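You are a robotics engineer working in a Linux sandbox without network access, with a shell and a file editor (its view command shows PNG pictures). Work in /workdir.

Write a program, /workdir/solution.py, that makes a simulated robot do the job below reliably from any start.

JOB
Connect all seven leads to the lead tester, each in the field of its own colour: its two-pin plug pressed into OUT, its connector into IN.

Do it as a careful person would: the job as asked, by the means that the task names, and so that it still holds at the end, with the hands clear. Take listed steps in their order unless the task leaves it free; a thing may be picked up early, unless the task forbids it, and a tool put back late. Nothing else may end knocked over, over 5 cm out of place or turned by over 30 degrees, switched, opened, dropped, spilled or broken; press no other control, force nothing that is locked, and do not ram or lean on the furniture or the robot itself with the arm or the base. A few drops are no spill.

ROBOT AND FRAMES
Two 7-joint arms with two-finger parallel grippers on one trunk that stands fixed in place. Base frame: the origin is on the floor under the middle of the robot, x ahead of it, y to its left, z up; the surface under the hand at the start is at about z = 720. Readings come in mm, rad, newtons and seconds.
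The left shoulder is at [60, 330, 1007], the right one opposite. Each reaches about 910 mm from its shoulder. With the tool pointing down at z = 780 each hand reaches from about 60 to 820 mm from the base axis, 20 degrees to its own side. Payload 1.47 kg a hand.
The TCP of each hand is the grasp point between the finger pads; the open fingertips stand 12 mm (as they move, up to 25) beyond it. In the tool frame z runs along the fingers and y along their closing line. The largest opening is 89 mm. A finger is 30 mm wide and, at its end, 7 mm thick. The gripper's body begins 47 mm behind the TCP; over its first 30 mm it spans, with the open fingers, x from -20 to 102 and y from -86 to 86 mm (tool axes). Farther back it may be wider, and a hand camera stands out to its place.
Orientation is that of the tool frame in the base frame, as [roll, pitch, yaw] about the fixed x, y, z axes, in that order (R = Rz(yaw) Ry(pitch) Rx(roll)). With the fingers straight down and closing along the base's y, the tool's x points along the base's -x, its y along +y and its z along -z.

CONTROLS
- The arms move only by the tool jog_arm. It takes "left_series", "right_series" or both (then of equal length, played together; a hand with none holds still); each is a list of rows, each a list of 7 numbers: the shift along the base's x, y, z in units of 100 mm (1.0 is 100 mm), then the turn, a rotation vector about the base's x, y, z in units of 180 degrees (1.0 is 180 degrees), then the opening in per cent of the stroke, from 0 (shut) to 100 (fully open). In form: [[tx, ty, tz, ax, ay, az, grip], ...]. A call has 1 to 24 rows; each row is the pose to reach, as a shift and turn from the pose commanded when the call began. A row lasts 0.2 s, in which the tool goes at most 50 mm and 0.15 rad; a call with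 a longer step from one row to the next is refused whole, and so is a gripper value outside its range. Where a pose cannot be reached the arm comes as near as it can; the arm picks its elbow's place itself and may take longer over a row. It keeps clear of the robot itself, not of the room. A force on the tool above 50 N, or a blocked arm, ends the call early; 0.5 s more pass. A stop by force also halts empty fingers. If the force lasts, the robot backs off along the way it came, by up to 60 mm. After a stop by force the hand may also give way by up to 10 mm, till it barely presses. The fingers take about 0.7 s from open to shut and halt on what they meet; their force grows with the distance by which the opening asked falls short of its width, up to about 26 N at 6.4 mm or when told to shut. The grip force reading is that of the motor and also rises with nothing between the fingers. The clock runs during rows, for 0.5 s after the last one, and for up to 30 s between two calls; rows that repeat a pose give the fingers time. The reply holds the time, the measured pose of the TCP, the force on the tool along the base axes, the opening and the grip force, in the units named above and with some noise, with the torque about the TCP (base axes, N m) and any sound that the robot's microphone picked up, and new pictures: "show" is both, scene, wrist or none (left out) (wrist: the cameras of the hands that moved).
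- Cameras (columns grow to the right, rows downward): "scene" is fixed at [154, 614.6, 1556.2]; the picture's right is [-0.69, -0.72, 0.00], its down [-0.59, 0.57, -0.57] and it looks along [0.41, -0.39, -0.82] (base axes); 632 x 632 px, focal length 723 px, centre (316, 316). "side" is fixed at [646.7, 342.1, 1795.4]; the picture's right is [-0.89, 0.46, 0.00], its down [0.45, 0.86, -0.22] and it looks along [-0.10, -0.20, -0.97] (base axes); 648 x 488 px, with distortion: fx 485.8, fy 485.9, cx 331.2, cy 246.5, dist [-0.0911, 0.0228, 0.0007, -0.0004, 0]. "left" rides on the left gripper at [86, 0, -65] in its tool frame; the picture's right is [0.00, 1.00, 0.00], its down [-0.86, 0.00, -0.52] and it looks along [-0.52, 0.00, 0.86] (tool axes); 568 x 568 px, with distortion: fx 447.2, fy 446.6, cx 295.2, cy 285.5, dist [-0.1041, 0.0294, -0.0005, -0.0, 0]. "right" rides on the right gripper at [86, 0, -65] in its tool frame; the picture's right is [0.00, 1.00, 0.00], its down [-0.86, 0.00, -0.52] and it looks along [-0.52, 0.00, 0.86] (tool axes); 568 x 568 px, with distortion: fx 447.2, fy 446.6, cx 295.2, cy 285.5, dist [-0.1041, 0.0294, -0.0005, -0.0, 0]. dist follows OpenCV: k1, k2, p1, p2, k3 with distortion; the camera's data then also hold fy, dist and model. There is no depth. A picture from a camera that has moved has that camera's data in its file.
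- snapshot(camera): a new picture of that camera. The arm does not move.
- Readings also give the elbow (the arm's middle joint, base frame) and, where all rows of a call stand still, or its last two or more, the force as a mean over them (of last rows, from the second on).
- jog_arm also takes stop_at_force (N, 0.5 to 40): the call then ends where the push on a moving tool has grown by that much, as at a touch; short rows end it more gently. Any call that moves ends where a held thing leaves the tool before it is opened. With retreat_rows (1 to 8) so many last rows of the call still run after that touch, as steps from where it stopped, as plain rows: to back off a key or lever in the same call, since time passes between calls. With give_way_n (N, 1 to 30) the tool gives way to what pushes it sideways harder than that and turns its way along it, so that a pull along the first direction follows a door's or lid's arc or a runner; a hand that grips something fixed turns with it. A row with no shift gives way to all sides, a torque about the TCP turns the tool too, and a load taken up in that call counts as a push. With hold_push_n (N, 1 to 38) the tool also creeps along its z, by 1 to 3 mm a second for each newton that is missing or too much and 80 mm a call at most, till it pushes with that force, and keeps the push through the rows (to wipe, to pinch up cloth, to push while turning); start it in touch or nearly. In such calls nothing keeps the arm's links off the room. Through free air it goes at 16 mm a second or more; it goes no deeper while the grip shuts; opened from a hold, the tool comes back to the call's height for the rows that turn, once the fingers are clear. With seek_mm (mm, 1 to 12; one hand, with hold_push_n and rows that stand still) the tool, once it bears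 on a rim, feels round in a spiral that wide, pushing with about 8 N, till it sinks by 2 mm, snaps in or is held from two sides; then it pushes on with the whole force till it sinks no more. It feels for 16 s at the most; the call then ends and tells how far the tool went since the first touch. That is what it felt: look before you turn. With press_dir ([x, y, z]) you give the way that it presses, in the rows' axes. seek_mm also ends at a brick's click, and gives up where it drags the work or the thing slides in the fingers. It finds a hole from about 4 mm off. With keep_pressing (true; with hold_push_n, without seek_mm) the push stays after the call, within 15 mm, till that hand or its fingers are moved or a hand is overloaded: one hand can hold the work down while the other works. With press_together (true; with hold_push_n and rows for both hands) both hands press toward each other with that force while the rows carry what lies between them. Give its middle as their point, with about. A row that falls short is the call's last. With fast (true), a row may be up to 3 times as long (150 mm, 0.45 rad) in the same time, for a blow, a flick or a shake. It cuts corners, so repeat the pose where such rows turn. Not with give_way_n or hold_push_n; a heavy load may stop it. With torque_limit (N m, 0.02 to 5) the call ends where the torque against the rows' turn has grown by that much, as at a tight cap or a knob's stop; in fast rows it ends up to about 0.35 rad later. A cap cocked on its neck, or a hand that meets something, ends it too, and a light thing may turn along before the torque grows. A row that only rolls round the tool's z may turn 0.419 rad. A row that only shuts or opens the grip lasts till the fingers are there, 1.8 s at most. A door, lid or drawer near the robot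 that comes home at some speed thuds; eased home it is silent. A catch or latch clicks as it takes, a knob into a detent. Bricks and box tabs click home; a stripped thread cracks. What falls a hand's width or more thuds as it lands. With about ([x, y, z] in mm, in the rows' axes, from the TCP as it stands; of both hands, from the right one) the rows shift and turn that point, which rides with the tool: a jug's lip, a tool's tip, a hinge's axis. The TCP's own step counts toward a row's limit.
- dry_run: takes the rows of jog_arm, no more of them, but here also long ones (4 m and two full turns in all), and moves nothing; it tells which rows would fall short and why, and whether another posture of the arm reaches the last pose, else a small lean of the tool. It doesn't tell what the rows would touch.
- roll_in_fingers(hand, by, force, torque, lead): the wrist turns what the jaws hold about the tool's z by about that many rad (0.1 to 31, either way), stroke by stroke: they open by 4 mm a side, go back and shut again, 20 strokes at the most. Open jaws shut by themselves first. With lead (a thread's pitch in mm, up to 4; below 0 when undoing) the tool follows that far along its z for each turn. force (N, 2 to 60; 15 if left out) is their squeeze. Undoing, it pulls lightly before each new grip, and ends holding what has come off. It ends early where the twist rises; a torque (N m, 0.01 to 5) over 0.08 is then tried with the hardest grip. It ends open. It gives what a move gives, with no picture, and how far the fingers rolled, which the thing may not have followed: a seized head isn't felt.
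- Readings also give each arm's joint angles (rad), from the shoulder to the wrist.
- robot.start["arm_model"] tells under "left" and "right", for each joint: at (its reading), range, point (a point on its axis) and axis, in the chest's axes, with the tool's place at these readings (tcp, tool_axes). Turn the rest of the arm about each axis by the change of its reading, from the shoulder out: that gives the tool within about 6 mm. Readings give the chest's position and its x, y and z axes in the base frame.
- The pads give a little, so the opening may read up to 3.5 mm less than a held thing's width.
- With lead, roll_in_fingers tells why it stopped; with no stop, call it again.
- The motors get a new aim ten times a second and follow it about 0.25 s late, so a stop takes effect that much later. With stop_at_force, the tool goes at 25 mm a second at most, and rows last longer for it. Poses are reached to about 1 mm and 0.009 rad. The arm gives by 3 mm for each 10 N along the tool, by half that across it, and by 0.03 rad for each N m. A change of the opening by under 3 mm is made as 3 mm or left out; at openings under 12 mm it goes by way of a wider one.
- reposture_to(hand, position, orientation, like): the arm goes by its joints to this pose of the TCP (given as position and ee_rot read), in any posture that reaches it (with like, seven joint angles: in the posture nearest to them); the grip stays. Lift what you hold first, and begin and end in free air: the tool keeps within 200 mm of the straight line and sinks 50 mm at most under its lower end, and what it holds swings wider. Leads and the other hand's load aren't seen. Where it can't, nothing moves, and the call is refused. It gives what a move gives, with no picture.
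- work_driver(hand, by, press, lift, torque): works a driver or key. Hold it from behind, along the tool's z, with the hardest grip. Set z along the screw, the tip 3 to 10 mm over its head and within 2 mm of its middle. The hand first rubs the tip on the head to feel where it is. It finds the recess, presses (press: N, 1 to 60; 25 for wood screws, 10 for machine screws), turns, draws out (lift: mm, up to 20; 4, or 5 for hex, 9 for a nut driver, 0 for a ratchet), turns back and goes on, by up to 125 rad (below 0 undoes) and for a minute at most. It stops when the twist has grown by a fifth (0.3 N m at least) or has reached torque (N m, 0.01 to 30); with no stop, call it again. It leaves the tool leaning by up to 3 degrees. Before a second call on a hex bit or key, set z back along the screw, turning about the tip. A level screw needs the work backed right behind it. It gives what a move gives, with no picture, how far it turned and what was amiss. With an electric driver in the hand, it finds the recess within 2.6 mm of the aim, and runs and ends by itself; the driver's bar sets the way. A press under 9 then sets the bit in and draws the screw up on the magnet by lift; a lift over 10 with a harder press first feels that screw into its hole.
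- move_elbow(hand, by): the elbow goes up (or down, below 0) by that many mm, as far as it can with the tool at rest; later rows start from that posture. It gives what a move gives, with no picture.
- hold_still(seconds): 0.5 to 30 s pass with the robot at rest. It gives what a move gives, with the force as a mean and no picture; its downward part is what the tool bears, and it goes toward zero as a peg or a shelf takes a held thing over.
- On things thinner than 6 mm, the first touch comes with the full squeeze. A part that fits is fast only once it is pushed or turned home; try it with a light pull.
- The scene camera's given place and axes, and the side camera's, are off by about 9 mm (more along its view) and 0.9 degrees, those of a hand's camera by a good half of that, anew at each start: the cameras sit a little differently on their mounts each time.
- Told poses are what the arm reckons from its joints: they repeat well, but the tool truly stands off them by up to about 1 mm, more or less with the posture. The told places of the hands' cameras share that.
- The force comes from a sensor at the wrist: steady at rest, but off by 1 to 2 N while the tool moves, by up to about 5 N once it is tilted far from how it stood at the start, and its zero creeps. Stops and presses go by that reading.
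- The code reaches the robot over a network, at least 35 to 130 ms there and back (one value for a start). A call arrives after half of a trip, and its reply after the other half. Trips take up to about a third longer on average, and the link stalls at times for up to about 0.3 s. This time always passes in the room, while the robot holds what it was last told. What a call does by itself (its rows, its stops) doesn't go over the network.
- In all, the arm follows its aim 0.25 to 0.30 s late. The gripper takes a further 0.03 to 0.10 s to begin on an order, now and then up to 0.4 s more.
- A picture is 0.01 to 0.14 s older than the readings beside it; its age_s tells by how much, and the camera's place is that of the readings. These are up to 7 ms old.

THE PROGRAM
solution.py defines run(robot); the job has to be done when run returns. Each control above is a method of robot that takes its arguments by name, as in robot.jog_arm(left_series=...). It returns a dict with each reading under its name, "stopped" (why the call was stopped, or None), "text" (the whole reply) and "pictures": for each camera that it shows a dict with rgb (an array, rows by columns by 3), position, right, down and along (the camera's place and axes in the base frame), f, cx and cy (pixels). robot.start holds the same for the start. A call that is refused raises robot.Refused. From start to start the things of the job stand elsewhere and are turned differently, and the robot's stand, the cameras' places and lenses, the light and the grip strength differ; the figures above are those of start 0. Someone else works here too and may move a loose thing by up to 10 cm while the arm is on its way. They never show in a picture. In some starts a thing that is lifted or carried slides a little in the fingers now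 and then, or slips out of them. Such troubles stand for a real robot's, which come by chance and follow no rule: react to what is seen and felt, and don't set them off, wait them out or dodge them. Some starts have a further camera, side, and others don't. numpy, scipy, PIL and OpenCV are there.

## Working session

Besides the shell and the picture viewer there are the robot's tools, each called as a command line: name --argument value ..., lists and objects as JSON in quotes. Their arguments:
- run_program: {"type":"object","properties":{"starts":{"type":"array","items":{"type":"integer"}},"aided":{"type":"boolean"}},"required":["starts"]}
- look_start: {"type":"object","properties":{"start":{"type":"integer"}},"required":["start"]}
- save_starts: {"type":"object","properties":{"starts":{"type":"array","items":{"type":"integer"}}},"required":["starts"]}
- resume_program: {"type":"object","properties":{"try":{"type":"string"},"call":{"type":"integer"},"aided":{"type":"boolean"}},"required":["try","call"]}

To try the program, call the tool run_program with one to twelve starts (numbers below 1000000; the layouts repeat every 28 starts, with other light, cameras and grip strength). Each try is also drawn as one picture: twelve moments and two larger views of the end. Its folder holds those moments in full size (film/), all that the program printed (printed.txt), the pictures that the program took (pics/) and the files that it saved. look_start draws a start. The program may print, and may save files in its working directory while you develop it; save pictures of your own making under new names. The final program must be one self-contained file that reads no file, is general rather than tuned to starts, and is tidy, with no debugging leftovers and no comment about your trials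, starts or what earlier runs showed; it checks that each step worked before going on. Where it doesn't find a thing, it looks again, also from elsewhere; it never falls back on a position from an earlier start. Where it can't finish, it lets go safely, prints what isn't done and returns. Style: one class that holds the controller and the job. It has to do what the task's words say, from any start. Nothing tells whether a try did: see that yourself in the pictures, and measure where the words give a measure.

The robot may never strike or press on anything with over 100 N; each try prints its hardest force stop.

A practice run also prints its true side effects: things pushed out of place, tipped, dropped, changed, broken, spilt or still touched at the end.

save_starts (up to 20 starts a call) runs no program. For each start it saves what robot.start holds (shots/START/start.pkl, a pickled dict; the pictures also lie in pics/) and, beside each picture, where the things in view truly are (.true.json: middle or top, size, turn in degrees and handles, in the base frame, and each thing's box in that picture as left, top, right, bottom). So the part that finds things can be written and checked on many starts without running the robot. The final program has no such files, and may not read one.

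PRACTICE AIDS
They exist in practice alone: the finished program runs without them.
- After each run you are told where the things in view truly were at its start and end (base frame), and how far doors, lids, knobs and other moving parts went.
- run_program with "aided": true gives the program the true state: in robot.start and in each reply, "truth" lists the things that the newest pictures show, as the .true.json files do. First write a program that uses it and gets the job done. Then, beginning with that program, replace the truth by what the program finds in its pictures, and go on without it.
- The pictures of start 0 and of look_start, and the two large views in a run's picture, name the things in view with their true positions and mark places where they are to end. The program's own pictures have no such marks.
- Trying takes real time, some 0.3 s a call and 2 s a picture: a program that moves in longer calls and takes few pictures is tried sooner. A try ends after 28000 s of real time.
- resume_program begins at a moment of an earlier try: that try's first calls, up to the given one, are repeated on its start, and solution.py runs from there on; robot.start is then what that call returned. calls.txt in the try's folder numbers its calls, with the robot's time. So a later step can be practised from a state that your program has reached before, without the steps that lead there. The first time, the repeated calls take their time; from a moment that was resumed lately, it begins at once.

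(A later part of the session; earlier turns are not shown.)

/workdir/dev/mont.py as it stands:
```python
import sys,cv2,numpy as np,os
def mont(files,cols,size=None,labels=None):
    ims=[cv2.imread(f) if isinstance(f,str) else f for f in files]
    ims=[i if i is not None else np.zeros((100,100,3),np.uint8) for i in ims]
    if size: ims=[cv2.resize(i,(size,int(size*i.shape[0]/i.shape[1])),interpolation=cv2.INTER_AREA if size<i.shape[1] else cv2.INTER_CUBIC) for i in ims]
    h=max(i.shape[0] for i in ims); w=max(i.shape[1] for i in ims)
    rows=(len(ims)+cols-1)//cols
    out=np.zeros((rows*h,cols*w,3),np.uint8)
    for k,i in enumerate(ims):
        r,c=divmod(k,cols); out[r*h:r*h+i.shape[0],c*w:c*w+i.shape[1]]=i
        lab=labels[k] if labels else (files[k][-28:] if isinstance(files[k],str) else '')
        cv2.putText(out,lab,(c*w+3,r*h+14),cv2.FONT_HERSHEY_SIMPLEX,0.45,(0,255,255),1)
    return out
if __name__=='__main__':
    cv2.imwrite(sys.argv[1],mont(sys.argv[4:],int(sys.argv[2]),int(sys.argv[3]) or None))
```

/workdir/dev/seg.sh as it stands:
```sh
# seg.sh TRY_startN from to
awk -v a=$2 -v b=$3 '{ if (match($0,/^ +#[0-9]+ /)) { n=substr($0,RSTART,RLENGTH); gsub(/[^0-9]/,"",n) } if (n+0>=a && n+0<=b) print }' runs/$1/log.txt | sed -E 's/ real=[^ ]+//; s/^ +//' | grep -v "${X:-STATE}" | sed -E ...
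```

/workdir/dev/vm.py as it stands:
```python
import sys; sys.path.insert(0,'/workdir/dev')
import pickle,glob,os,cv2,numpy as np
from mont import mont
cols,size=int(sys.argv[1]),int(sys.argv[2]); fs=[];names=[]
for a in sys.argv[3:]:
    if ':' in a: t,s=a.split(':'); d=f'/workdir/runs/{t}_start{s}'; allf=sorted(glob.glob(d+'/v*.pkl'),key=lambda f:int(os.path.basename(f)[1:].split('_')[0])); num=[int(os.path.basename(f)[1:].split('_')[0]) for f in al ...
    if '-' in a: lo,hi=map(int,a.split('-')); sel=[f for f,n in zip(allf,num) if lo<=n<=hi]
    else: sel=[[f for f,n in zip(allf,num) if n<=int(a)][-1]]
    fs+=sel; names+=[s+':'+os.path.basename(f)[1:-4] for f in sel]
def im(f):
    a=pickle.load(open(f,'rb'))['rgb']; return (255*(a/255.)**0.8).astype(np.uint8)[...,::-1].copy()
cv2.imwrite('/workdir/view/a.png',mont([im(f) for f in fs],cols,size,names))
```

View /workdir/runs/025_start2/film.png

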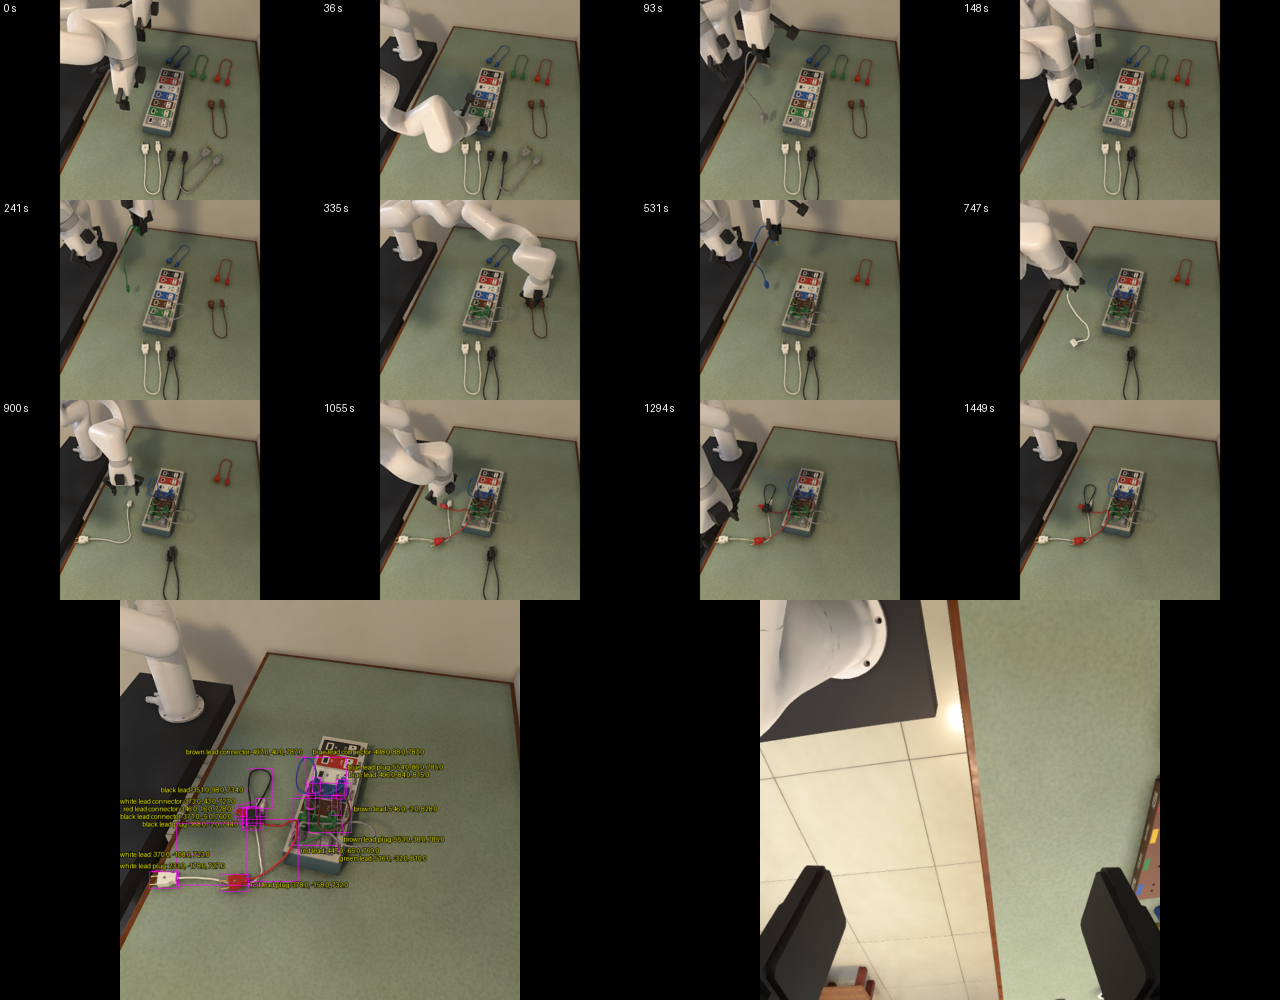

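```bash
cd /workdir; W=300 sh dev/seg.sh 025_start2 306 386; python3 dev/vm.py 4 400 025:2 306-386
```

```text
#306 jog r n=1 t=668 p=[399.0, 90.3, 980.0] F=[0.1, -0.3, -0.2] gap=88.7
>advance white
>aim plan(right connector pick [ 554.3 -165.9  749.3] x=[-18  68  71] z=[-18  68 -71] grip [-19.8   0.   22.3] x=[71  0 71] z=[ 71   0 -71] w=21.0 cost=1.9)
#308 jog r n=17 t=673 p=[554.9, -166.4, 819.2] F=[0.0, -0.7, -0.1] gap=88.7
#309 look right plug:[498.0, -158.0, 727.0] yaw 15.0 tilt 90 connector:[549.0, -146.0, 727.0] yaw 15.0 tilt 90
<aim <[ 553.8 -165.9  749.3] x=[-18  68  71] z=[-18  68 -71]> [2.1s]
#310 jog r n=3 t=675 p=[554.0, -165.7, 775.4] F=[-0.5, -0.1, 0.0] gap=35.1
#311 jog r n=1 t=677 p=[552.7, -165.6, 749.0] F=[-0.4, -0.4, 0.0] gap=35.1
>grip plan(right connector pick [ 554.3 -165.9  749.3] x=[-18  68  71] z=[-18  68 -71] grip [-19.8   0.   22.3] x=[71  0 71] z=[ 71   0 -71] w=21.0 cost=1.9)
#312 jog r n=1 t=678 p=[552.6, -165.5, 749.1] F=[-0.6, -0.2, 0.4] gap=20.7
#313 jog r n=22 t=683 p=[411.8, -197.9, 1159.5] F=[0.0, -0.1, -0.5] gap=21.3
#314 jog r n=10 t=686 p=[423.2, -59.4, 1115.3] F=[-0.2, -0.5, 0.1] gap=21.3
>advance white
>catch left
#315 mov r n=0 t=686 p=[423.7, -60.6, 1115.1] F=[0.0, -0.3, 0.0] gap=21.3
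>see_hanging left (white,plug)
#316 rep l n=0 t=689 p=[268.1, -41.1, 1028.1] F=[0.5, 0.2, 0.5] gap=88.7
#317 jog l n=1 t=690 p=[269.0, -41.2, 994.7] F=[0.3, 0.0, 0.5] gap=88.7
#321 hold t=698
#327 look right plug:[351.0, -51.0, 793.0] yaw 73.0 tilt 4 connector:[422.0, -60.0, 1085.0] yaw -90.0 tilt 46
#328 look left plug:[351.0, -51.0, 793.0] yaw 73.0 tilt 4 connector:[422.0, -60.0, 1085.0] yaw -90.0 tilt 46
fits 2 ('white', 'plug') (fit(like=0.21 score=503 [350.8 -51.3 795.7] x=[  -1    4 -100] z=[ 95 -30  -2]))
#329 jog r n=5 t=703 p=[393.5, -9.6, 1105.1] F=[0.1, -0.2, -0.3] gap=21.3
#330 jog l n=1 t=704 p=[268.7, -41.1, 994.9] F=[0.5, -0.1, 0.2] gap=88.7
#334 hold t=712
#340 look right plug:[323.0, 0.0, 782.0] yaw 73.0 tilt 4 connector:[392.0, -10.0, 1075.0] yaw -90.0 tilt 46
#341 look left plug:[323.0, 0.0, 782.0] yaw 73.0 tilt 4 connector:[392.0, -10.0, 1075.0] yaw -90.0 tilt 46
fits 2 ('white', 'plug') (fit(like=0.22 score=543 [322.4  -0.2 785.1] x=[   1    4 -100] z=[-96  27   0]))
#342 jog r n=9 t=718 p=[393.3, -110.2, 1105.2] F=[0.0, -0.3, -0.2] gap=21.3
#343 jog l n=1 t=719 p=[268.6, -41.3, 993.7] F=[0.3, -0.2, 0.1] gap=88.7
#347 hold t=727
#353 look right plug:[322.0, -101.0, 782.0] yaw 73.0 tilt 4 connector:[392.0, -110.0, 1075.0] yaw -90.0 tilt 46
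#354 look left plug:[322.0, -101.0, 782.0] yaw 73.0 tilt 4 connector:[392.0, -110.0, 1075.0] yaw -90.0 tilt 46
fits 2 ('white', 'plug') ()
<see_hanging SETBACK its hanging end is not in sight
<catch SETBACK its hanging end is not in sight
<advance SETBACK its hanging end is not in sight
PRINT white setback: its hanging end is not in sight
>recover
>put_down right
#355 jog l n=1 t=732 p=[268.8, -41.1, 1027.8] F=[0.4, -0.3, 0.0] gap=88.7
#356 rep l n=0 t=734 p=[202.1, 417.9, 1120.8] F=[0.0, -0.2, 0.2] gap=88.7
#357 jog r n=22 t=747 p=[368.2, -77.8, 982.5] F=[0.3, -0.2, 0.1] gap=21.3
#358 jog r n=8 t=757 p=[370.7, 21.0, 773.5] F=[-0.4, -0.5, -0.2] gap=20.7
#359 jog r n=3 t=759 p=[370.9, 21.2, 749.1] F=[0.0, -0.6, 0.5] gap=20.7 stopped in row 3 (right hand): the force on the tool changed by as much as was asked; the commanded pose now lies on the row's line, as far along as the tool got
#360 jog r n=1 t=760 p=[369.9, 20.8, 749.2] F=[0.2, -0.7, -0.3] gap=30.0
#361 jog r n=3 t=762 p=[368.8, -18.3, 788.1] F=[0.0, -0.1, 0.0] gap=30.0
#362 jog r n=6 t=763 p=[329.7, -18.2, 979.5] F=[0.2, -0.4, -0.4] gap=30.0
#363 jog r n=1 t=765 p=[329.4, -17.8, 979.6] F=[-0.1, -0.5, -0.1] gap=88.7
#364 jog r n=3 t=766 p=[330.0, 66.3, 916.7] F=[0.2, -0.4, 0.4] gap=88.7
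#365 look right plug:[233.0, -178.0, 727.0] yaw 108.0 tilt 90 connector:[373.0, 41.0, 731.0] yaw 6.0 tilt 74
#366 jog r n=8 t=768 p=[367.1, -72.0, 886.7] F=[0.2, -0.4, -0.2] gap=88.7
#367 look right plug:[233.0, -178.0, 727.0] yaw 108.0 tilt 90 connector:[373.0, 41.0, 731.0] yaw 6.0 tilt 74
fits 2 ('white', 'plug') (fit(like=0.40 score=859 [370.5  32.1 742.2] x=[ 10 -84  53] z=[-99 -16  -7]),fit(like=0.40 score=864 [371.   32.7 740.2] x=[ 11 -87  48] z=[-99 -15  -5]))
fits 2 ('white', 'connector') ()
>advance white
>locate white
#368 jog r n=6 t=773 p=[358.8, 110.9, 1039.2] F=[-0.2, -0.6, -0.1] gap=88.7
#369 look right plug:[233.0, -178.0, 727.0] yaw 108.0 tilt 90 connector:[373.0, 41.0, 731.0] yaw 6.0 tilt 74
#370 jog r n=5 t=775 p=[355.5, -87.6, 1033.7] F=[0.0, -0.3, 0.3] gap=88.7
#371 look right plug:[233.0, -178.0, 727.0] yaw 108.0 tilt 90 connector:[373.0, 41.0, 731.0] yaw 6.0 tilt 74
fits 2 ('white', 'plug') (fit(like=0.76 score=944 [ 232.  -180.2  727.5] x=[-96 -30   0] z=[  0   0 100]),fit(like=0.46 score=603 [ 247.6 -163.2  784.3] x=[45 11 88] z=[-34  94   6]))
fits 2 ('white', 'connector') (fit(like=0.69 score=1388 [373.2  39.5 727. ] x=[-17  99   0] z=[  0   0 100]),fit(like=0.68 score=1396 [373.2  39.5 727. ] x=[-17  99   0] z=[  0   0 100]))
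#372 jog r n=5 t=779 p=[379.0, 91.9, 917.8] F=[0.0, -0.3, 0.0] gap=88.7
#373 look right plug:[233.0, -178.0, 727.0] yaw 108.0 tilt 90 connector:[373.0, 41.0, 731.0] yaw 6.0 tilt 74
#374 jog r n=6 t=781 p=[378.4, -60.9, 894.5] F=[-0.4, -0.7, -0.1] gap=88.7
#375 look right plug:[233.0, -178.0, 727.0] yaw 108.0 tilt 90 connector:[373.0, 41.0, 731.0] yaw 6.0 tilt 74
fits 2 ('white', 'plug') (fit(like=0.38 score=761 [371.5  32.  740.9] x=[ 10 -86  50] z=[-99 -15  -7]),fit(like=0.37 score=754 [370.9  31.2 743.3] x=[  9 -83  55] z=[-98 -17 -10]))
fits 2 ('white', 'connector') ()
#376 jog r n=7 t=786 p=[382.4, 98.1, 911.2] F=[0.1, -0.4, -0.2] gap=88.7
#377 look right plug:[233.0, -178.0, 727.0] yaw 108.0 tilt 90 connector:[373.0, 41.0, 731.0] yaw 6.0 tilt 74
#378 jog r n=6 t=788 p=[381.6, -54.3, 899.2] F=[-0.4, -0.7, -0.3] gap=88.7
#379 look right plug:[233.0, -178.0, 727.0] yaw 108.0 tilt 90 connector:[373.0, 41.0, 731.0] yaw 6.0 tilt 74
fits 2 ('white', 'plug') (fit(like=0.42 score=857 [372.2  33.1 738.9] x=[ 12 -89  45] z=[-99 -16  -5]),fit(like=0.39 score=833 [370.9  32.7 743.6] x=[ 10 -82  56] z=[-98 -19 -10]))
fits 2 ('white', 'connector') ()
>aim plan(left plug~ pick [371.   36.9 749.9] x=[-15  98 -12] z=[  7 -11 -99] grip [  1.4 -11.6   0. ] x=[-94 -34   0] z=[-34  94   0] w=15.0 cost=10.9)
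#380 jog r n=4 t=792 p=[381.6, -54.5, 1036.9] F=[0.0, -0.4, -0.6] gap=88.7
#381 rep r n=0 t=794 p=[201.7, -417.7, 1120.9] F=[-0.1, -0.3, 0.6] gap=88.7
#382 rep l n=0 t=800 p=[367.7, 36.3, 1016.0] F=[0.3, -0.2, -0.1] gap=88.7
#383 jog l n=5 t=802 p=[366.9, 35.4, 821.4] F=[0.0, -0.5, 0.4] gap=88.7
#384 look left plug:[233.0, -178.0, 727.0] yaw 108.0 tilt 90 connector:[373.0, 41.0, 731.0] yaw 6.0 tilt 74
<aim SETBACK it is not where it was
<advance SETBACK it is not where it was
PRINT white setback: it is not where it was
>recover
>advance white
>locate white
#385 jog l n=13 t=806 p=[287.6, -115.1, 1028.7] F=[0.0, -0.4, -0.2] gap=88.7
#386 look left plug:[233.0, -178.0, 727.0] yaw 108.0 tilt 90 connector:[373.0, 41.0, 731.0] yaw 6.0 tilt 74
```

View /workdir/view/a.png

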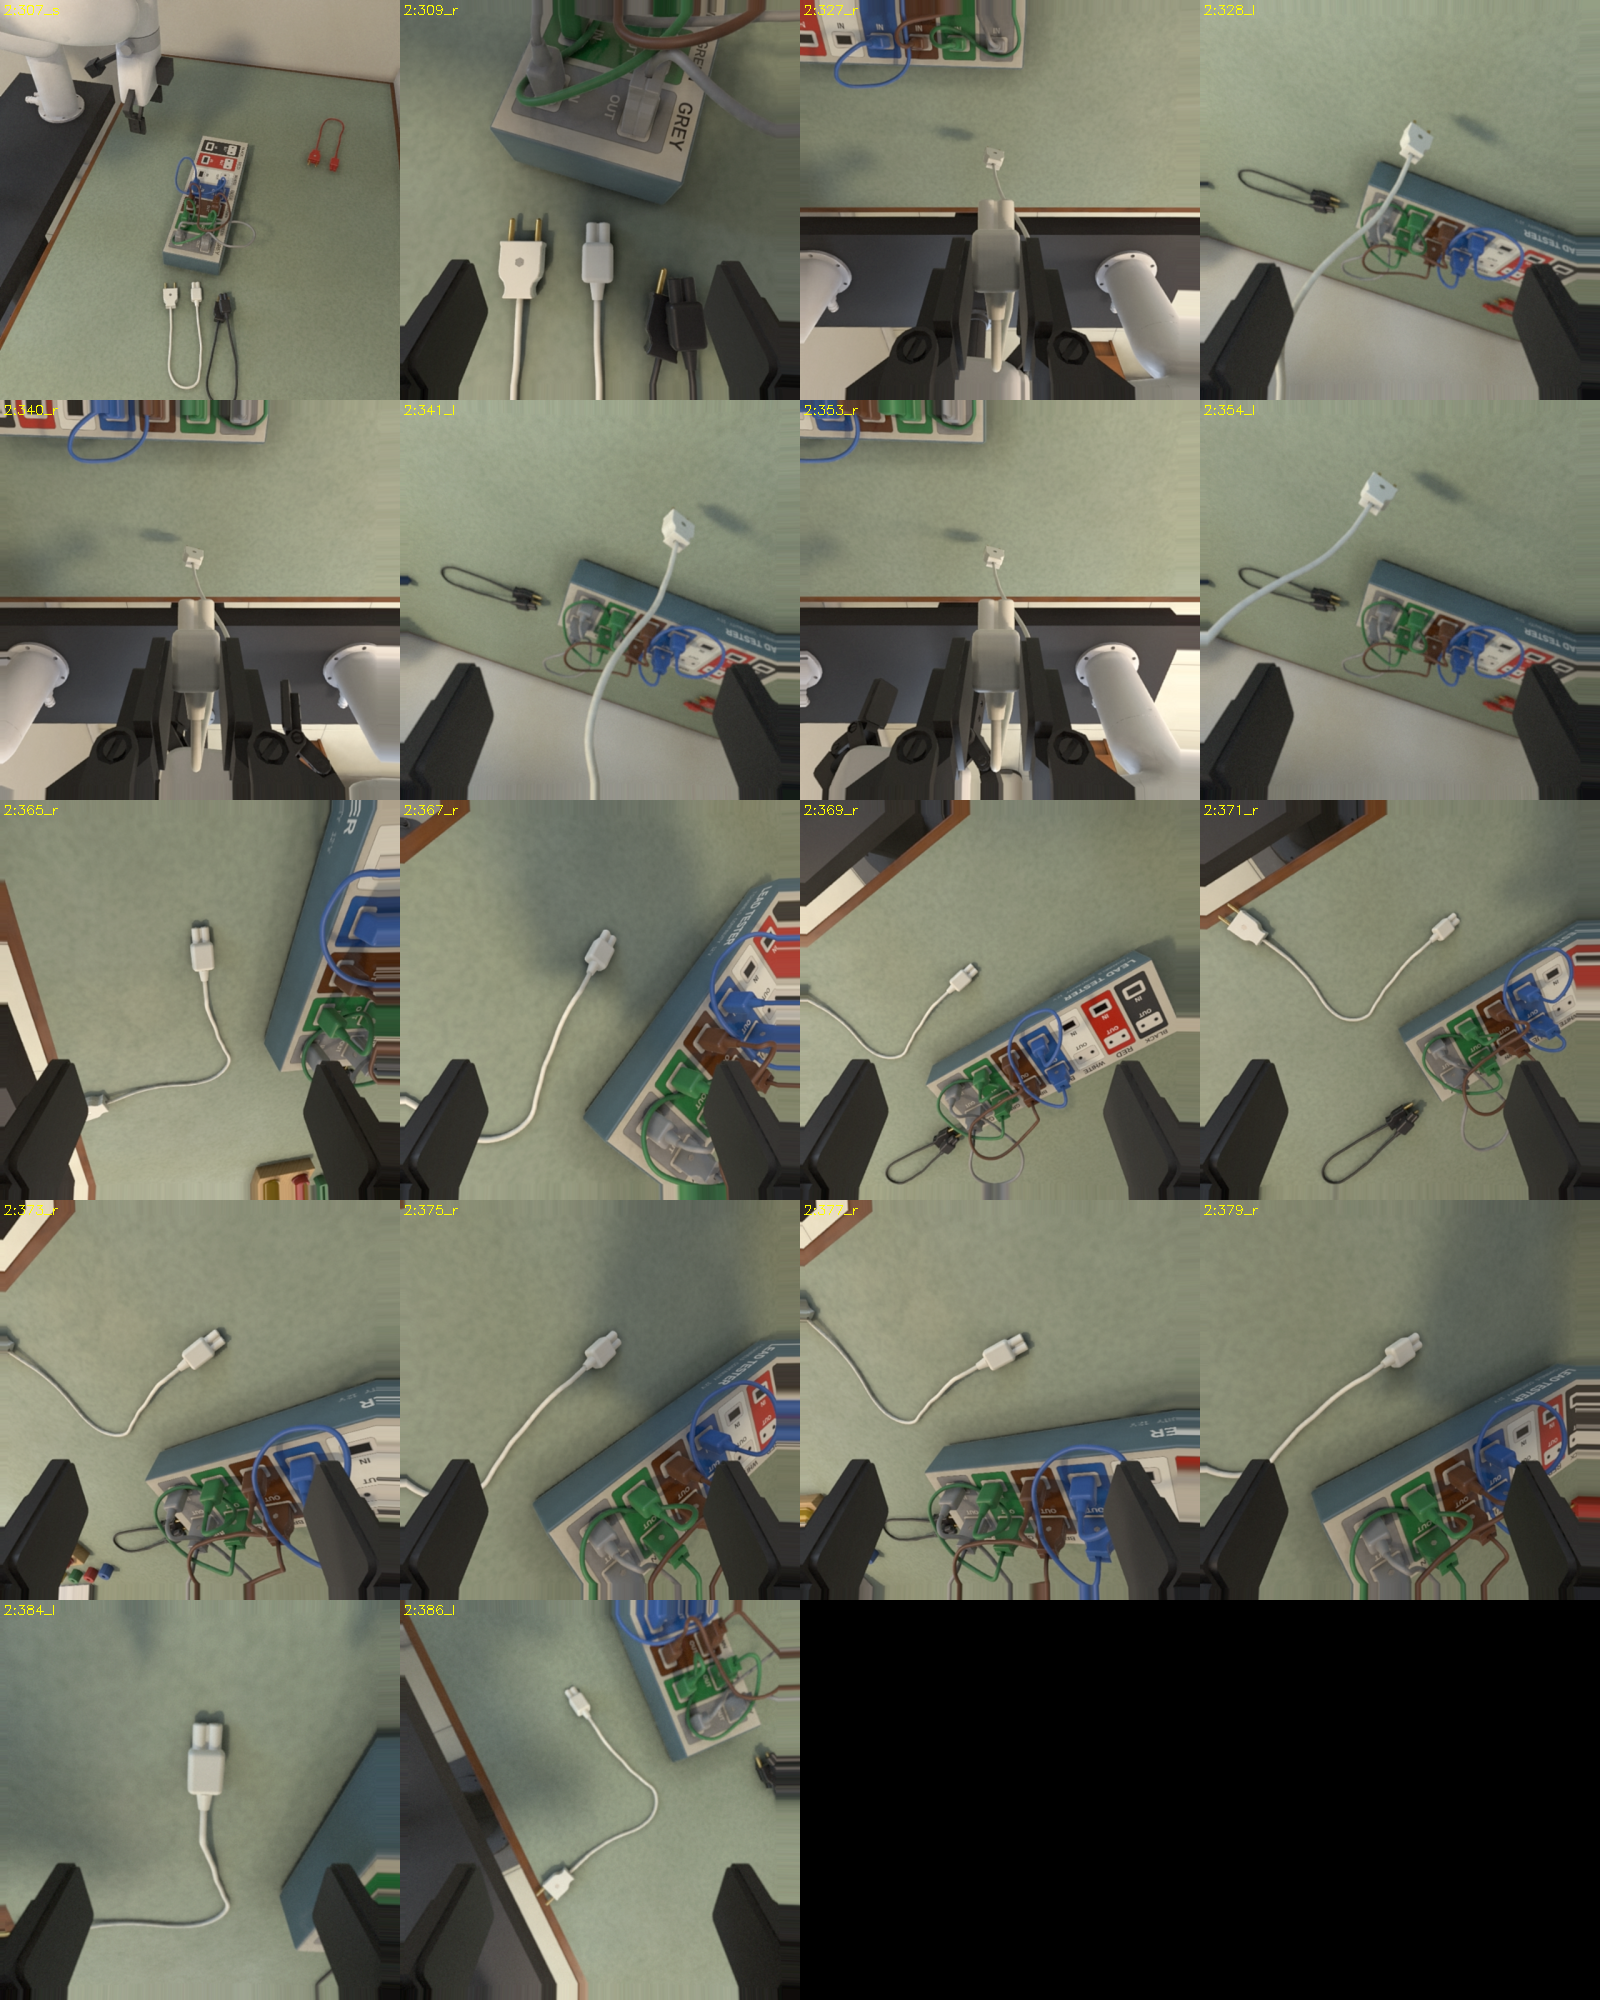

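```bash
cd /workdir; cat src/e_see.py; sed -n 1,145p src/a_geom.py | grep -n "^def \|^[A-Z_]* =" 
```

```text
# ---------------------------------------------------------------- seeing the leads
# Colours are taken relative to the bare table beside them: mean contrast() and the spread of its brightness.

TABLE_TINT = np.array([-0.45, -0.10, -0.01])
TINTS = {'grey': (-0.05, 0.10, 0.08, 0.20), 'green': (-0.45, -0.42, -0.08, 0.22), 'brown': (-0.55, 0.36, -0.22, 0.22),
         'blue': (-0.21, -0.25, 0.70, 0.22), 'white': (0.52, 0.08, 0.05, 0.16), 'red': (-0.37, 1.00, -0.46, 0.22),
         'black': (-0.85, 0.09, 0.08, 0.20), 'brass': (0.0, 0.24, -0.48, 0.35),
         'table': (0.0, 0.0, 0.0, 0.14), 'shadow': (-0.38, 0.0, 0.0, 0.22), 'sunlit': (0.35, 0.03, -0.07, 0.22),
         'casing': (-0.35, -0.16, 0.30, 0.30)}
DAYLIGHT = np.array([0.0, -0.022, 0.06])
# What a lead's plastic may pass for in a sheen or in shade, and how much that counts for it.
KIN = {'black': {'grey': 0.4}, 'grey': {'white': 0.1, 'black': -0.2}, 'white': {'grey': 0.2}, 'green': {},
       'brown': {'red': 0.1, 'black': -0.2}, 'red': {'brown': 0.2}, 'blue': {}}


def panel_white(view, tester):
    """Samples of contrast() on the plain rim of the tester's top."""
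    pixels = project(view['pose'], apply(tester, grid(-79, 28, -120, 120, 1)[::107, ::48]))
    return list(sample(contrast(view['rgb']), pixels)[open_sight(view, pixels)])


def cast_on_tester(view, tester):
    """For each pixel the depth at which it meets the tester (huge if it misses), and that point in its frame."""
    camera = (inverse(tester) @ view['pose']).astype(np.float32)
    rays = cv2.transform(RAYS, camera[:3, :3])
    rays[rays == 0] = 1e-9
    low, high = ((np.float32(corner) - camera[:3, 3]) / rays for corner in
                 ((TESTER_NEAR - 1, -TESTER_END - 1, -TESTER_HEIGHT), (TESTER_FAR + 1, TESTER_END + 1, 0)))
    enter, leave = np.minimum(low, high).max(-1), np.maximum(low, high).min(-1)
    depth = np.where((enter < leave) & (enter > 0), enter, np.float32(9999))
    return depth, camera[:3, 3] + rays * depth[..., None]


def table_shade(colours, bare, white):
    """The colour that the table has, or would have, at each pixel."""
    small, bare = (cv2.resize(a, None, fx=0.125, fy=0.125, interpolation=cv2.INTER_AREA)
                   for a in (colours, bare.astype(np.float32)))
    shade = np.zeros_like(small) + (white + TABLE_TINT).astype(np.float32)
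    for blur, spread in ((14, (0.5, 0.06, 0.1)), (7, (0.3, 0.04, 0.07)), (4, (0.18, 0.03, 0.05))):
        weight = (bare * np.exp(-0.5 * (((small - shade) / spread) ** 2).sum(-1))).astype(np.float32)[..., None]
        shade = ((cv2.GaussianBlur(small * weight, (0, 0), blur) + 0.01 * shade)
                 / (cv2.GaussianBlur(weight, (0, 0), blur)[..., None] + 0.01))
    return cv2.resize(shade, (SIZE, SIZE))


def unlikeness(tint, name):
    """Squared distance of each pixel's tint from a material's, in units of its spread."""
    *mean, spread = TINTS[name]
    hue = np.array([0, mean[1], mean[2]])
    cover = (np.diag([spread, 0.025, 0.03]) ** 2 + np.diag([0, 1, 1]) * (0.08 ** 2 * hue @ hue)
             + 0.05 * np.outer(hue, hue) + np.outer(DAYLIGHT, DAYLIGHT))
    whiten = np.linalg.cholesky(np.linalg.inv(cover)).T
    return cv2.transform(cv2.transform(tint, np.c_[whiten, -whiten @ mean]) ** 2, np.ones((1, 3)))


def classify(view, tester, white):
    """Adds to a view each pixel's material, how sure that is, and where the tester shows."""
    smooth = cv2.GaussianBlur(view['rgb'].astype(np.float32), (0, 0), 0.9)
    colours = contrast(smooth)
    view['depth'], view['hit'] = cast_on_tester(view, tester)
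    tint = colours - table_shade(colours, (view['blind'] == 0) & (view['depth'] > 9000), white)
    apart = {name: unlikeness(tint, name) for name in TINTS}
    apart['white'] -= np.clip((smooth[..., 1] - 205) / 3, 0, 8) * (tint[..., 0] > 0.15)
    table = np.stack([*apart.values(), np.full((SIZE, SIZE), 14, np.float32)])
    best, second = np.partition(table, 1, axis=0)[:2]
    view['evidence'] = {name: np.clip((np.where(apart[name] == best, second, best) - apart[name]) * 20, -100, 100)
                        .astype(np.int8) for name in (*FIELDS, 'brass')}
    view['bare'] = ((np.minimum(np.minimum(apart['table'], apart['shadow']), apart['sunlit']) == best)
                    & (colours[..., 1] < white[1]))
    return view


def sight(view, colour, known=()):
    """Two maps from -1 to 1 (0: can't tell): does a pixel show this lead's plastic, and does it show brass?

    Known parts, given as (kind, pose), are blanked out."""
    plastic, brass = (view['evidence'][name].astype(np.float32) / 100 for name in (colour, 'brass'))
    brass = np.maximum(brass, np.minimum(plastic, -0.01))
    for name, worth in KIN[colour].items():
        plastic = np.where(view['evidence'][name] > -20, np.maximum(plastic, worth), plastic)
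    alike = np.abs(view['hit'][..., 1] - socket_place(colour, 'plug')[1]) < 24
    if colour in ('white', 'grey'):
        alike = cv2.dilate((panel_picture(view['hit']).min(-1) > 140).astype(np.uint8), np.ones((5, 5), np.uint8)) > 0
    alike &= (view['depth'] < 9000) & (view['hit'][..., 2] > -4)
    maps = np.stack([np.where(alike, np.minimum(plastic, 0.1), plastic), brass], -1)
    for kind, part in known:
        maps[cv2.dilate(covered(view, *part_blocks(kind, part)), np.ones((5, 5), np.uint8)) > 0] = -0.3
    maps[view['blind'] > 0] = 0
    return {'view': view, 'maps': maps, 'matrix': LENS @ inverse(view['pose'])[:3], 'eye': view['pose'][:3, 3]}


def sights_of(sights, place):
    """The sights that show a place, less the pixels in which the tester stands before it."""
    out = []
    for s in sights:
        u, v, depth = s['matrix'] @ np.append(place, 1)
        if depth > 40 and -15 < min(u, v) / depth and max(u, v) / depth < SIZE + 15:
            out.append(dict(s, maps=s['maps'] * (s['view']['depth'] > depth - 25)[..., None], scale=FOCUS / depth))
    return out


def softened(sights, blur):
    return [dict(s, maps=cv2.GaussianBlur(s['maps'], (0, 0), blur * s['scale'])) for s in sights]


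def look_up(maps, homogeneous):
    depth = np.maximum(homogeneous[..., 2, :], 1.0)
    return cv2.remap(maps, homogeneous[..., 0, :] / depth, homogeneous[..., 1, :] / depth, cv2.INTER_LINEAR)


def pose_scores(sights, skin, poses):
    """The evidence (mm2) within the part's outline, summed over the sights, for each of many poses."""
    points, areas, brass = skin
    corners = np.vstack([points.T, np.ones(len(points))]).astype(np.float32)
    facets = np.vstack([areas.T, -(points * areas).sum(1)]).astype(np.float32)
    total = np.zeros(len(poses))
    for s in sights:
        eye = np.einsum('nji,nj->ni', poses[:, :3, :3], s['eye'] - poses[:, :3, 3])
        shown = np.maximum(np.c_[eye, np.ones(len(eye))].astype(np.float32) @ facets, 0)
        values = look_up(s['maps'], ((s['matrix'] @ poses).astype(np.float32).reshape(-1, 4) @ corners)
                         .reshape(len(poses), 3, -1))
        total += (shown * np.where(brass, 1.5 * values[..., 1], values[..., 0])).sum(1) / np.linalg.norm(eye, axis=1)
    bottom = (poses[:, 2].astype(np.float32) @ corners).min(1)
    return total - 8.0 * len(sights) * np.maximum(TABLE - 1 - bottom, 0) ** 2


def many_moves(sixes):
    out = np.tile(np.eye(4), (len(sixes), 1, 1))
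    out[:, :3, :3], out[:, :3, 3] = Rotation.from_rotvec(sixes[:, 3:]).as_matrix(), sixes[:, :3]
    return out


def climb(sights, skin, part, spread, rounds, count, stiffness=0.0):
    """Score and pose of the best fit near a pose, by a random search that narrows; spread is in the part's frame."""
    random = np.random.default_rng(0)
    mean, shape = np.zeros(6), np.eye(6)
    for _ in range(rounds):
        half = random.standard_normal((count // 2, 6)) @ np.linalg.cholesky(shape).T
        tries = mean + np.vstack([half, -half])
        scores = pose_scores(sights, skin, part @ many_moves(tries * spread)) - stiffness * (tries ** 2).sum(1)
        best = tries[np.argsort(-scores)[:count // 6]]
        shape = 0.3 * shape + 0.7 * (best - mean).T @ (best - mean) / len(best) + 1e-6 * np.eye(6)
        mean = best.mean(0)
    part = part @ small_move(mean * spread)
    return pose_scores(sights, skin, part[None])[0], part


def likeness(sights, kind, part):
    """How well a pose explains the pictures: up to 1, high where the outline is filled and stands free."""
    sums, counts = np.zeros(3), np.zeros(3)
    blocks = list(zip(part_blocks(kind, part), PIECES[kind]))
    for s in sights:
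        body, pins = (covered(s['view'], *(block for block, piece in blocks if piece[3] == made_of)) > 0
                      for made_of in ('plastic', 'brass'))
        away = cv2.distanceTransform((~(body | pins)).astype(np.uint8), cv2.DIST_L2, 3)
        ring = (away > 1.5 * s['scale']) & (away < 5 * s['scale'])
        for k, values in enumerate((s['maps'][body, 0], -s['maps'][ring, 0], s['maps'][pins & ~body, 1])):
            sums[k] += values.sum()
            counts[k] += np.count_nonzero(values)
    fill, free, pins = sums / (counts + 30)
    return min(fill, fill / 2 + free - 0.5) + (0.4 * min(pins - 0.3, 0) if kind == 'plug' else 0)


def lumps(sights, places, count):
    """Those of the places at which the sights show a lump of the lead's colour."""
    votes, seen = np.zeros(len(places)), np.zeros(len(places))
    corners = np.pad(np.vstack([places.T, np.ones(len(places))]), ((0, 0), (0, -len(places) % 1000)), mode='edge')
    for s in sights:
        known = (s['maps'][..., 0] != 0).astype(np.float32)
        scale = FOCUS / max(1.2 * (s['eye'][2] - TABLE), 180)
        inner, outer = (cv2.GaussianBlur(s['maps'][..., 0] + known, (0, 0), 5.5 * scale),
                        cv2.blur(s['maps'][..., 0] + known, (int(90 * scale),) * 2))
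        at = (s['matrix'] @ corners).astype(np.float32)
        lump, known, depth = look_up(np.stack([inner - outer, known, s['view']['depth']], -1),
                                     at.reshape(3, -1, 1000).swapaxes(0, 1)).reshape(-1, 3)[:len(places)].T
        known = known * (depth > at[2, :len(places)] - 5)
        votes += lump * known
        seen += known
    votes, found = votes / (seen + 0.7), []
    while len(found) < count and votes.max() > 0.15:
        found.append(places[np.argmax(votes)])
        votes[np.linalg.norm(places - found[-1], axis=1) < 24] = 0
    return found


def fit_part(sights, kind, place, stance):
    """The best pose of a part near a place: 'lying' flat on the table, 'hanging' by its cord, or turned in 'any' way."""
    sights, lying = sights_of(sights, place), stance == 'lying'
    freedom = np.array([1, 1, 0, 0, 0, 1]) if lying else np.ones(6)
    sixes = np.c_[np.random.default_rng(0).normal(0, 3, (1200, 3)), Rotation.random(1200, random_state=0).as_rotvec()]
    if lying:
        place, sixes[:, 5] = np.append(place[:2], TABLE + LYING[kind]), np.linspace(0, 2 * np.pi, len(sixes))
    seeds = pose(place) @ many_moves(sixes[::4 if lying else 1] * freedom) @ pose(X * 4)
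    if stance == 'hanging':
        seeds = pose(place, turn(Y * np.pi / 2)) @ many_moves(sixes * (2.5, 1.5, 1.5, 1, 0.3, 0.3))
    soft = softened(sights, 2.0)
    seeds = list(seeds[np.argsort(-pose_scores(soft, SKINS[kind][0], seeds))[:3 if lying else 9]])
    seeds += [] if stance == 'hanging' else [part @ pose(-8 * X, turn(Z * np.pi)) for part in seeds[:2]]
    fits = [climb(soft, SKINS[kind][0], part, freedom * (3, 3, 3, 0.4, 0.2, 0.2), 5, 60) for part in seeds]
    seeds = [part for _, part in sorted(fits, key=lambda fit: -fit[0])[:2 if lying else 3]]
    seeds += [] if lying else [rolled(seeds[0], degrees) for degrees in (45, 90, 135)]
    sharp = softened(sights, 0.8)
    score, part = max((climb(sharp, SKINS[kind][1], part, freedom * (1, 1, 1, 0.15, 0.06, 0.06), 5 if lying else 9, 72)
                       for part in seeds), key=lambda fit: fit[0])
    return {'pose': part, 'score': score, 'likeness': likeness(sights, kind, part)}


def fit_anyhow(sights, kind, place):
    """The best pose of a part near a place; it is taken to lie flat unless another pose fits clearly better."""
    flat, free = (fit_part(sights, kind, place, stance) for stance in ('lying', 'any'))
    return flat if flat['score'] > 0.95 * free['score'] else free


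def best_fits(views, end, room, count, known, stance=None):
    """Fits of an end to the lumps of its colour among some places, the likeliest first."""
    sights = [sight(view, end[0], known) for view in views]
    fits = [fit_part(sights, end[1], lump, stance) if stance else fit_anyhow(sights, end[1], lump)
            for lump in lumps(sights, room[room[:, 2] > TABLE + 4], count)]
    return sorted((fit for fit in fits if fit['likeness'] > 0.15), key=lambda fit: -fit['likeness'])


def differ(first, second):
    """Has anything moved between two pictures of a camera at rest?"""
    change = cv2.GaussianBlur(np.log((first + 20.0) / (second + 20.0)), (0, 0), 2)
    return (np.abs(change - change.mean((0, 1))).max(-1) > 0.2).sum() > 25
10:HANDS = ('left', 'right')
11:SIDE = {'left': 1, 'right': -1}
12:OPEN = 88.9
13:DOWN = np.diag([-1.0, 1.0, -1.0])
14:TABLE = 720.0
20:def turn(vector):
24:def turn_vector(matrix):
28:def pose(position=(0, 0, 0), axes=np.eye(3)):
34:def inverse(T):
38:def apply(T, points):
42:def shifted(T, by):
46:def small_move(six):
50:def flat_pose(x, y, z, yaw):
54:def yaw_of(T):
58:def unit(vector):
62:def distance(A, B):
67:def is_near(A, B, mm, rad):
76:LENS = np.array([[FOCUS, 0, SIZE / 2], [0, FOCUS, SIZE / 2], [0, 0, 1]])
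77:RAYS = (np.stack([*np.meshgrid(np.arange(SIZE), np.arange(SIZE)), np.ones((SIZE, SIZE))], -1)
79:CAMERA = np.array([86.0, 0.0, -65.0])
82:def make_view(picture, hand, tool, gap, mount):
94:def mounted(view, mount):
103:def project(camera, points):
108:def covered(view, *bodies):
116:def open_sight(view, pixels):
120:def sample(image, pixels):
125:def grid(x0, x1, y0, y1, step):
131:def box_points(half_x, half_y, z0, z1, step):
136:def peak(score):
```

```bash
cd /workdir; cat src/a_geom.py | sed -n 60,145p; cat dev/lib.py; ls runs | tr '\n' ' '; du -sh runs; df -h . | tail -1
```

```text
def distance(A, B):
    """How far two poses are apart: mm and rad."""
    return np.linalg.norm(A[:3, 3] - B[:3, 3]), np.linalg.norm(turn_vector(A @ inverse(B)))


def is_near(A, B, mm, rad):
    return bool((np.array(distance(A, B)) < (mm, rad)).all())


# ---------------------------------------------------------------- cameras
# A view is a dict: a hand camera's picture freed of distortion, the camera's pose as told and as calibrated,
# and the mask of the pixels that are blind (outside the picture or on the fingers).

SIZE, FOCUS = 640, 447.0
LENS = np.array([[FOCUS, 0, SIZE / 2], [0, FOCUS, SIZE / 2], [0, 0, 1]])
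RAYS = (np.stack([*np.meshgrid(np.arange(SIZE), np.arange(SIZE)), np.ones((SIZE, SIZE))], -1)
        @ np.linalg.inv(LENS).T).astype(np.float32)
CAMERA = np.array([86.0, 0.0, -65.0])


def make_view(picture, hand, tool, gap, mount):
    u, _, vt = np.linalg.svd(np.array([picture[k] for k in ('right', 'down', 'along')], float).T)
    lens = np.array([[picture['f'], 0, picture['cx']], [0, picture.get('fy', picture['f']), picture['cy']], [0, 0, 1]])
    places = cv2.initUndistortRectifyMap(lens, np.array(picture.get('dist', np.zeros(5)), float), None, LENS,
                                         (SIZE, SIZE), cv2.CV_32FC2)[0]
    rgb = np.ascontiguousarray(picture['rgb'])
    view = {'rgb': cv2.remap(rgb, places, None, cv2.INTER_CUBIC, borderMode=cv2.BORDER_REPLICATE),
            'outside': ((places < 1) | (places > np.array(rgb.shape[1::-1]) - 2)).any(-1),
            'told': pose(picture['position'], u @ vt), 'hand': hand, 'tool': tool, 'gap': gap}
    return mounted(view, mount)


def mounted(view, mount):
    """Sets the camera's pose, and what follows from it, for a correction of its mount."""
    view['pose'] = view['told'] @ mount
    fingers = covered(view, *(apply(view['tool'], block) for block in finger_blocks(view['gap'])))
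    view['blind'] = cv2.dilate(fingers, np.ones((11, 11), np.uint8)) | view['outside']
    view['blind'][[0, -1]] = view['blind'][:, [0, -1]] = 1
    return view


def project(camera, points):
    q = apply(inverse(camera), points)
    return np.clip(q[..., :2] / np.maximum(q[..., 2:], 5.0), -9, 9) * FOCUS + SIZE / 2


def covered(view, *bodies):
    """Mask of the pixels that show these convex bodies (each a set of points in the base frame)."""
    mask = np.zeros((SIZE, SIZE), np.uint8)
    for points in bodies:
        cv2.fillConvexPoly(mask, cv2.convexHull(np.round(project(view['pose'], points)).astype(np.int32)), 1)
    return mask


def open_sight(view, pixels):
    return sample(view['blind'], pixels) == 0


def sample(image, pixels):
    pixels = pixels.astype(np.float32)
    return cv2.remap(image, pixels[..., 0], pixels[..., 1], cv2.INTER_LINEAR, borderMode=cv2.BORDER_REPLICATE)


def grid(x0, x1, y0, y1, step):
    """Points of a plane's patch; rows run along x and columns along y."""
    x, y = np.meshgrid(np.arange(x0, x1 + step / 2, step), np.arange(y0, y1 + step / 2, step), indexing='ij')
    return np.stack([x, y, np.zeros_like(x)], -1)


def box_points(half_x, half_y, z0, z1, step):
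    """A list of points that fill a box."""
    return (grid(-half_x, half_x, -half_y, half_y, step)[:, :, None] + Z * np.arange(z0, z1 + 1, step)[:, None]).reshape(-1, 3)


def peak(score):
    """Place (row, column; between the cells) and height of a map's maximum."""
    at = np.array(np.unravel_index(np.argmax(score), score.shape))
    fine = at.astype(float)
    for axis, step in enumerate(np.eye(2, dtype=int)):
        if 0 < at[axis] < score.shape[axis] - 1:
            a, b, c = score[tuple(at - step)], score[tuple(at)], score[tuple(at + step)]
            fine[axis] += 0.5 * (a - c) / min(a - 2 * b + c, -1e-9)
    return fine, float(score[tuple(at)])

import pickle,glob,sys,os,json
for f in sorted(glob.glob('/workdir/src/[a-m]*.py')): exec(compile(open(f).read(),f,'exec'))
sys.path.insert(0,'/workdir/dev')
from mont import mont
CAMT=pose([86,0,-65],np.array([[0,1,0],[-0.8572,0,-0.515],[-0.515,0,0.8572]]).T)
def startview(s,h):
    d=pickle.load(open(f'/workdir/shots/{s}/start.pkl','rb'))
    return make_view(d['pictures'][h],h,pose(d[h+'_position'],Rotation.from_euler('xyz',d[h+'_ee_rot']).as_matrix()),d[h+'_finger_gap'],np.eye(4))
def convert(v,m):
    if 'dist' not in v: return mounted(v,m)
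    t=v['told']; p={'rgb':v['rgb'],'position':t[:3,3],'right':t[:3,0],'down':t[:3,1],'along':t[:3,2],'f':v['f'][0],'fy':v['f'][1],'cx':v['c'][0],'cy':v['c'][1],'dist':v['dist']}
    w=make_view(p,v['hand'],v['tool'],v['gap'],m); w['truth']=v.get('truth'); w['name']=v['name']; return w
def save(f,rgb): cv2.imwrite(f,np.ascontiguousarray(rgb[...,::-1]))
np.set_printoptions(precision=2,suppress=True,linewidth=200)
def loadrun(d,cal=None):
    T,m=pickle.load(open((cal or d)+'/cal.pkl','rb')); vs=[]
    for f in sorted(glob.glob(d+'/v*.pkl')):
        v=pickle.load(open(f,'rb')); v['name']=os.path.basename(f)[:-4]
        if v['hand'] in HANDS: vs.append(convert(v,m[v['hand']]))
    return T,vs
def truthpose(v,colour,kind):
    tr={t['name']:t for t in v['truth']}
    t=tr.get(f'{colour} lead {kind}')
    if t is None: return None
    a=np.radians(t['yaw']+90); d=np.array([np.cos(a),np.sin(a),0])
    if d@(np.array(t['centre'])-tr[colour+' lead']['centre'])<0: a+=np.pi
    return flat_pose(t['centre'][0],t['centre'][1],720+LYING[kind],a)
def partmask(v,T,kind,k=1,org=(0,0),shape=None):
    m=np.zeros(shape or (640*k,640*k),np.uint8)
    for sec,sq,off,mat in PIECES[kind]:
        for a,b in zip(sec[:-1],sec[1:]):
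            an=np.linspace(0,2*np.pi,33); r=np.stack([np.cos(an),np.sin(an)],1); r/=np.linalg.norm(r,sq,axis=1,keepdims=True)
            p=np.vstack([np.c_[np.full(33,s[0]),r[:,0]*s[1]+off,r[:,1]*s[2]] for s in (a,b)])
            px=(project(v['pose'],apply(T,p))-org+0.5)*k-0.5
            cv2.fillConvexPoly(m,cv2.convexHull(np.round(px).astype(np.int32)),2 if mat=='brass' else 1)
    return m
def crop(v,T,kind,size=300,img=None,half=45,line=True):
    c=project(v['pose'],T[:3,3]); r=int(half*447/np.linalg.norm(T[:3,3]-v['pose'][:3,3])); k=4
    org=np.round(c-r); src=v['rgb'] if img is None else img
    im=cv2.warpAffine(src,np.array([[k,0,-org[0]*k+(k-1)/2],[0,k,-org[1]*k+(k-1)/2]]),(2*r*k,2*r*k),flags=cv2.INTER_CUBIC)
    if img is None: im=(255*(im/255.)**0.75).astype(np.uint8)
    if line:
        m=partmask(v,T,kind,k,org,im.shape[:2]); cs,_=cv2.findContours((m>0).astype(np.uint8),cv2.RETR_LIST,cv2.CHAIN_APPROX_NONE)
        cv2.drawContours(im,cs,-1,(255,255,0),max(1,int(2*r*k/size*0.8)))
    return cv2.resize(im,(size,size),interpolation=cv2.INTER_AREA)
def tiles(ims,cols,f='/workdir/view/a.png'):
    while len(ims)%cols: ims.append(np.zeros_like(ims[0]))
    save(f,np.vstack([np.hstack(ims[i:i+cols]) for i in range(0,len(ims),cols)]))
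def prep(d,cal=None,calviews=slice(8,16)):
    T,vs=loadrun(d,cal); cv=loadrun(cal)[1] if cal else vs[calviews]
    for h in HANDS:
        w=np.median(sum([panel_white(v,T) for v in cv if v['hand']==h],[]),0)
        for v in vs:
            if v['hand']==h: v['white']=w
    return T,vs
PAL={'grey':(150,150,150),'green':(0,200,0),'brown':(140,70,20),'blue':(40,80,255),'white':(255,255,255),'red':(255,0,0),'black':(0,0,0)}
def labels(v,T):
    out=np.zeros(v['rgb'].shape,np.float32)+(70,100,90)
    for c in FIELDS:
        e=sight(cl(v,T),c)['maps']; a=np.clip(e[...,:1]*0.5+0.5,0,1)*(e[...,:1]!=0); out=out*(1-a)+a*PAL[c]
    a=np.clip(e[...,1:],0,1); out=out*(1-a)+a*(255,220,0)
    return out.astype(np.uint8)
def perr(P,Q):
    D=inverse(Q)@P
    if D[2,2]<0: D=D@pose(axes=turn(X*np.pi))
    return np.r_[D[:3,3],np.degrees(turn_vector(D))]

def cl(v,T): return v if 'evidence' in v else classify(v,T,v['white'])
003_start0 004_start0 005_start0 005_start4 006_start0 007_start0 008_start11 008_start13 008_start26 008_start27 008_start5 008_start8 009_start0 010_start0 011_start0 012_start0 013_start0 014_start0 015_start0 016_start0 016_start1 016_start2 016_start3 017_start0 018_start0 019_start0 020_start0 021_start1 022_start1 023_start1 024_start0 024_start1 024_start2 024_start3 025_start0 025_start1 025_start2 025_start3 7.3G	runs
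/dev/vda        252G  8.9G   73G  11% /
```

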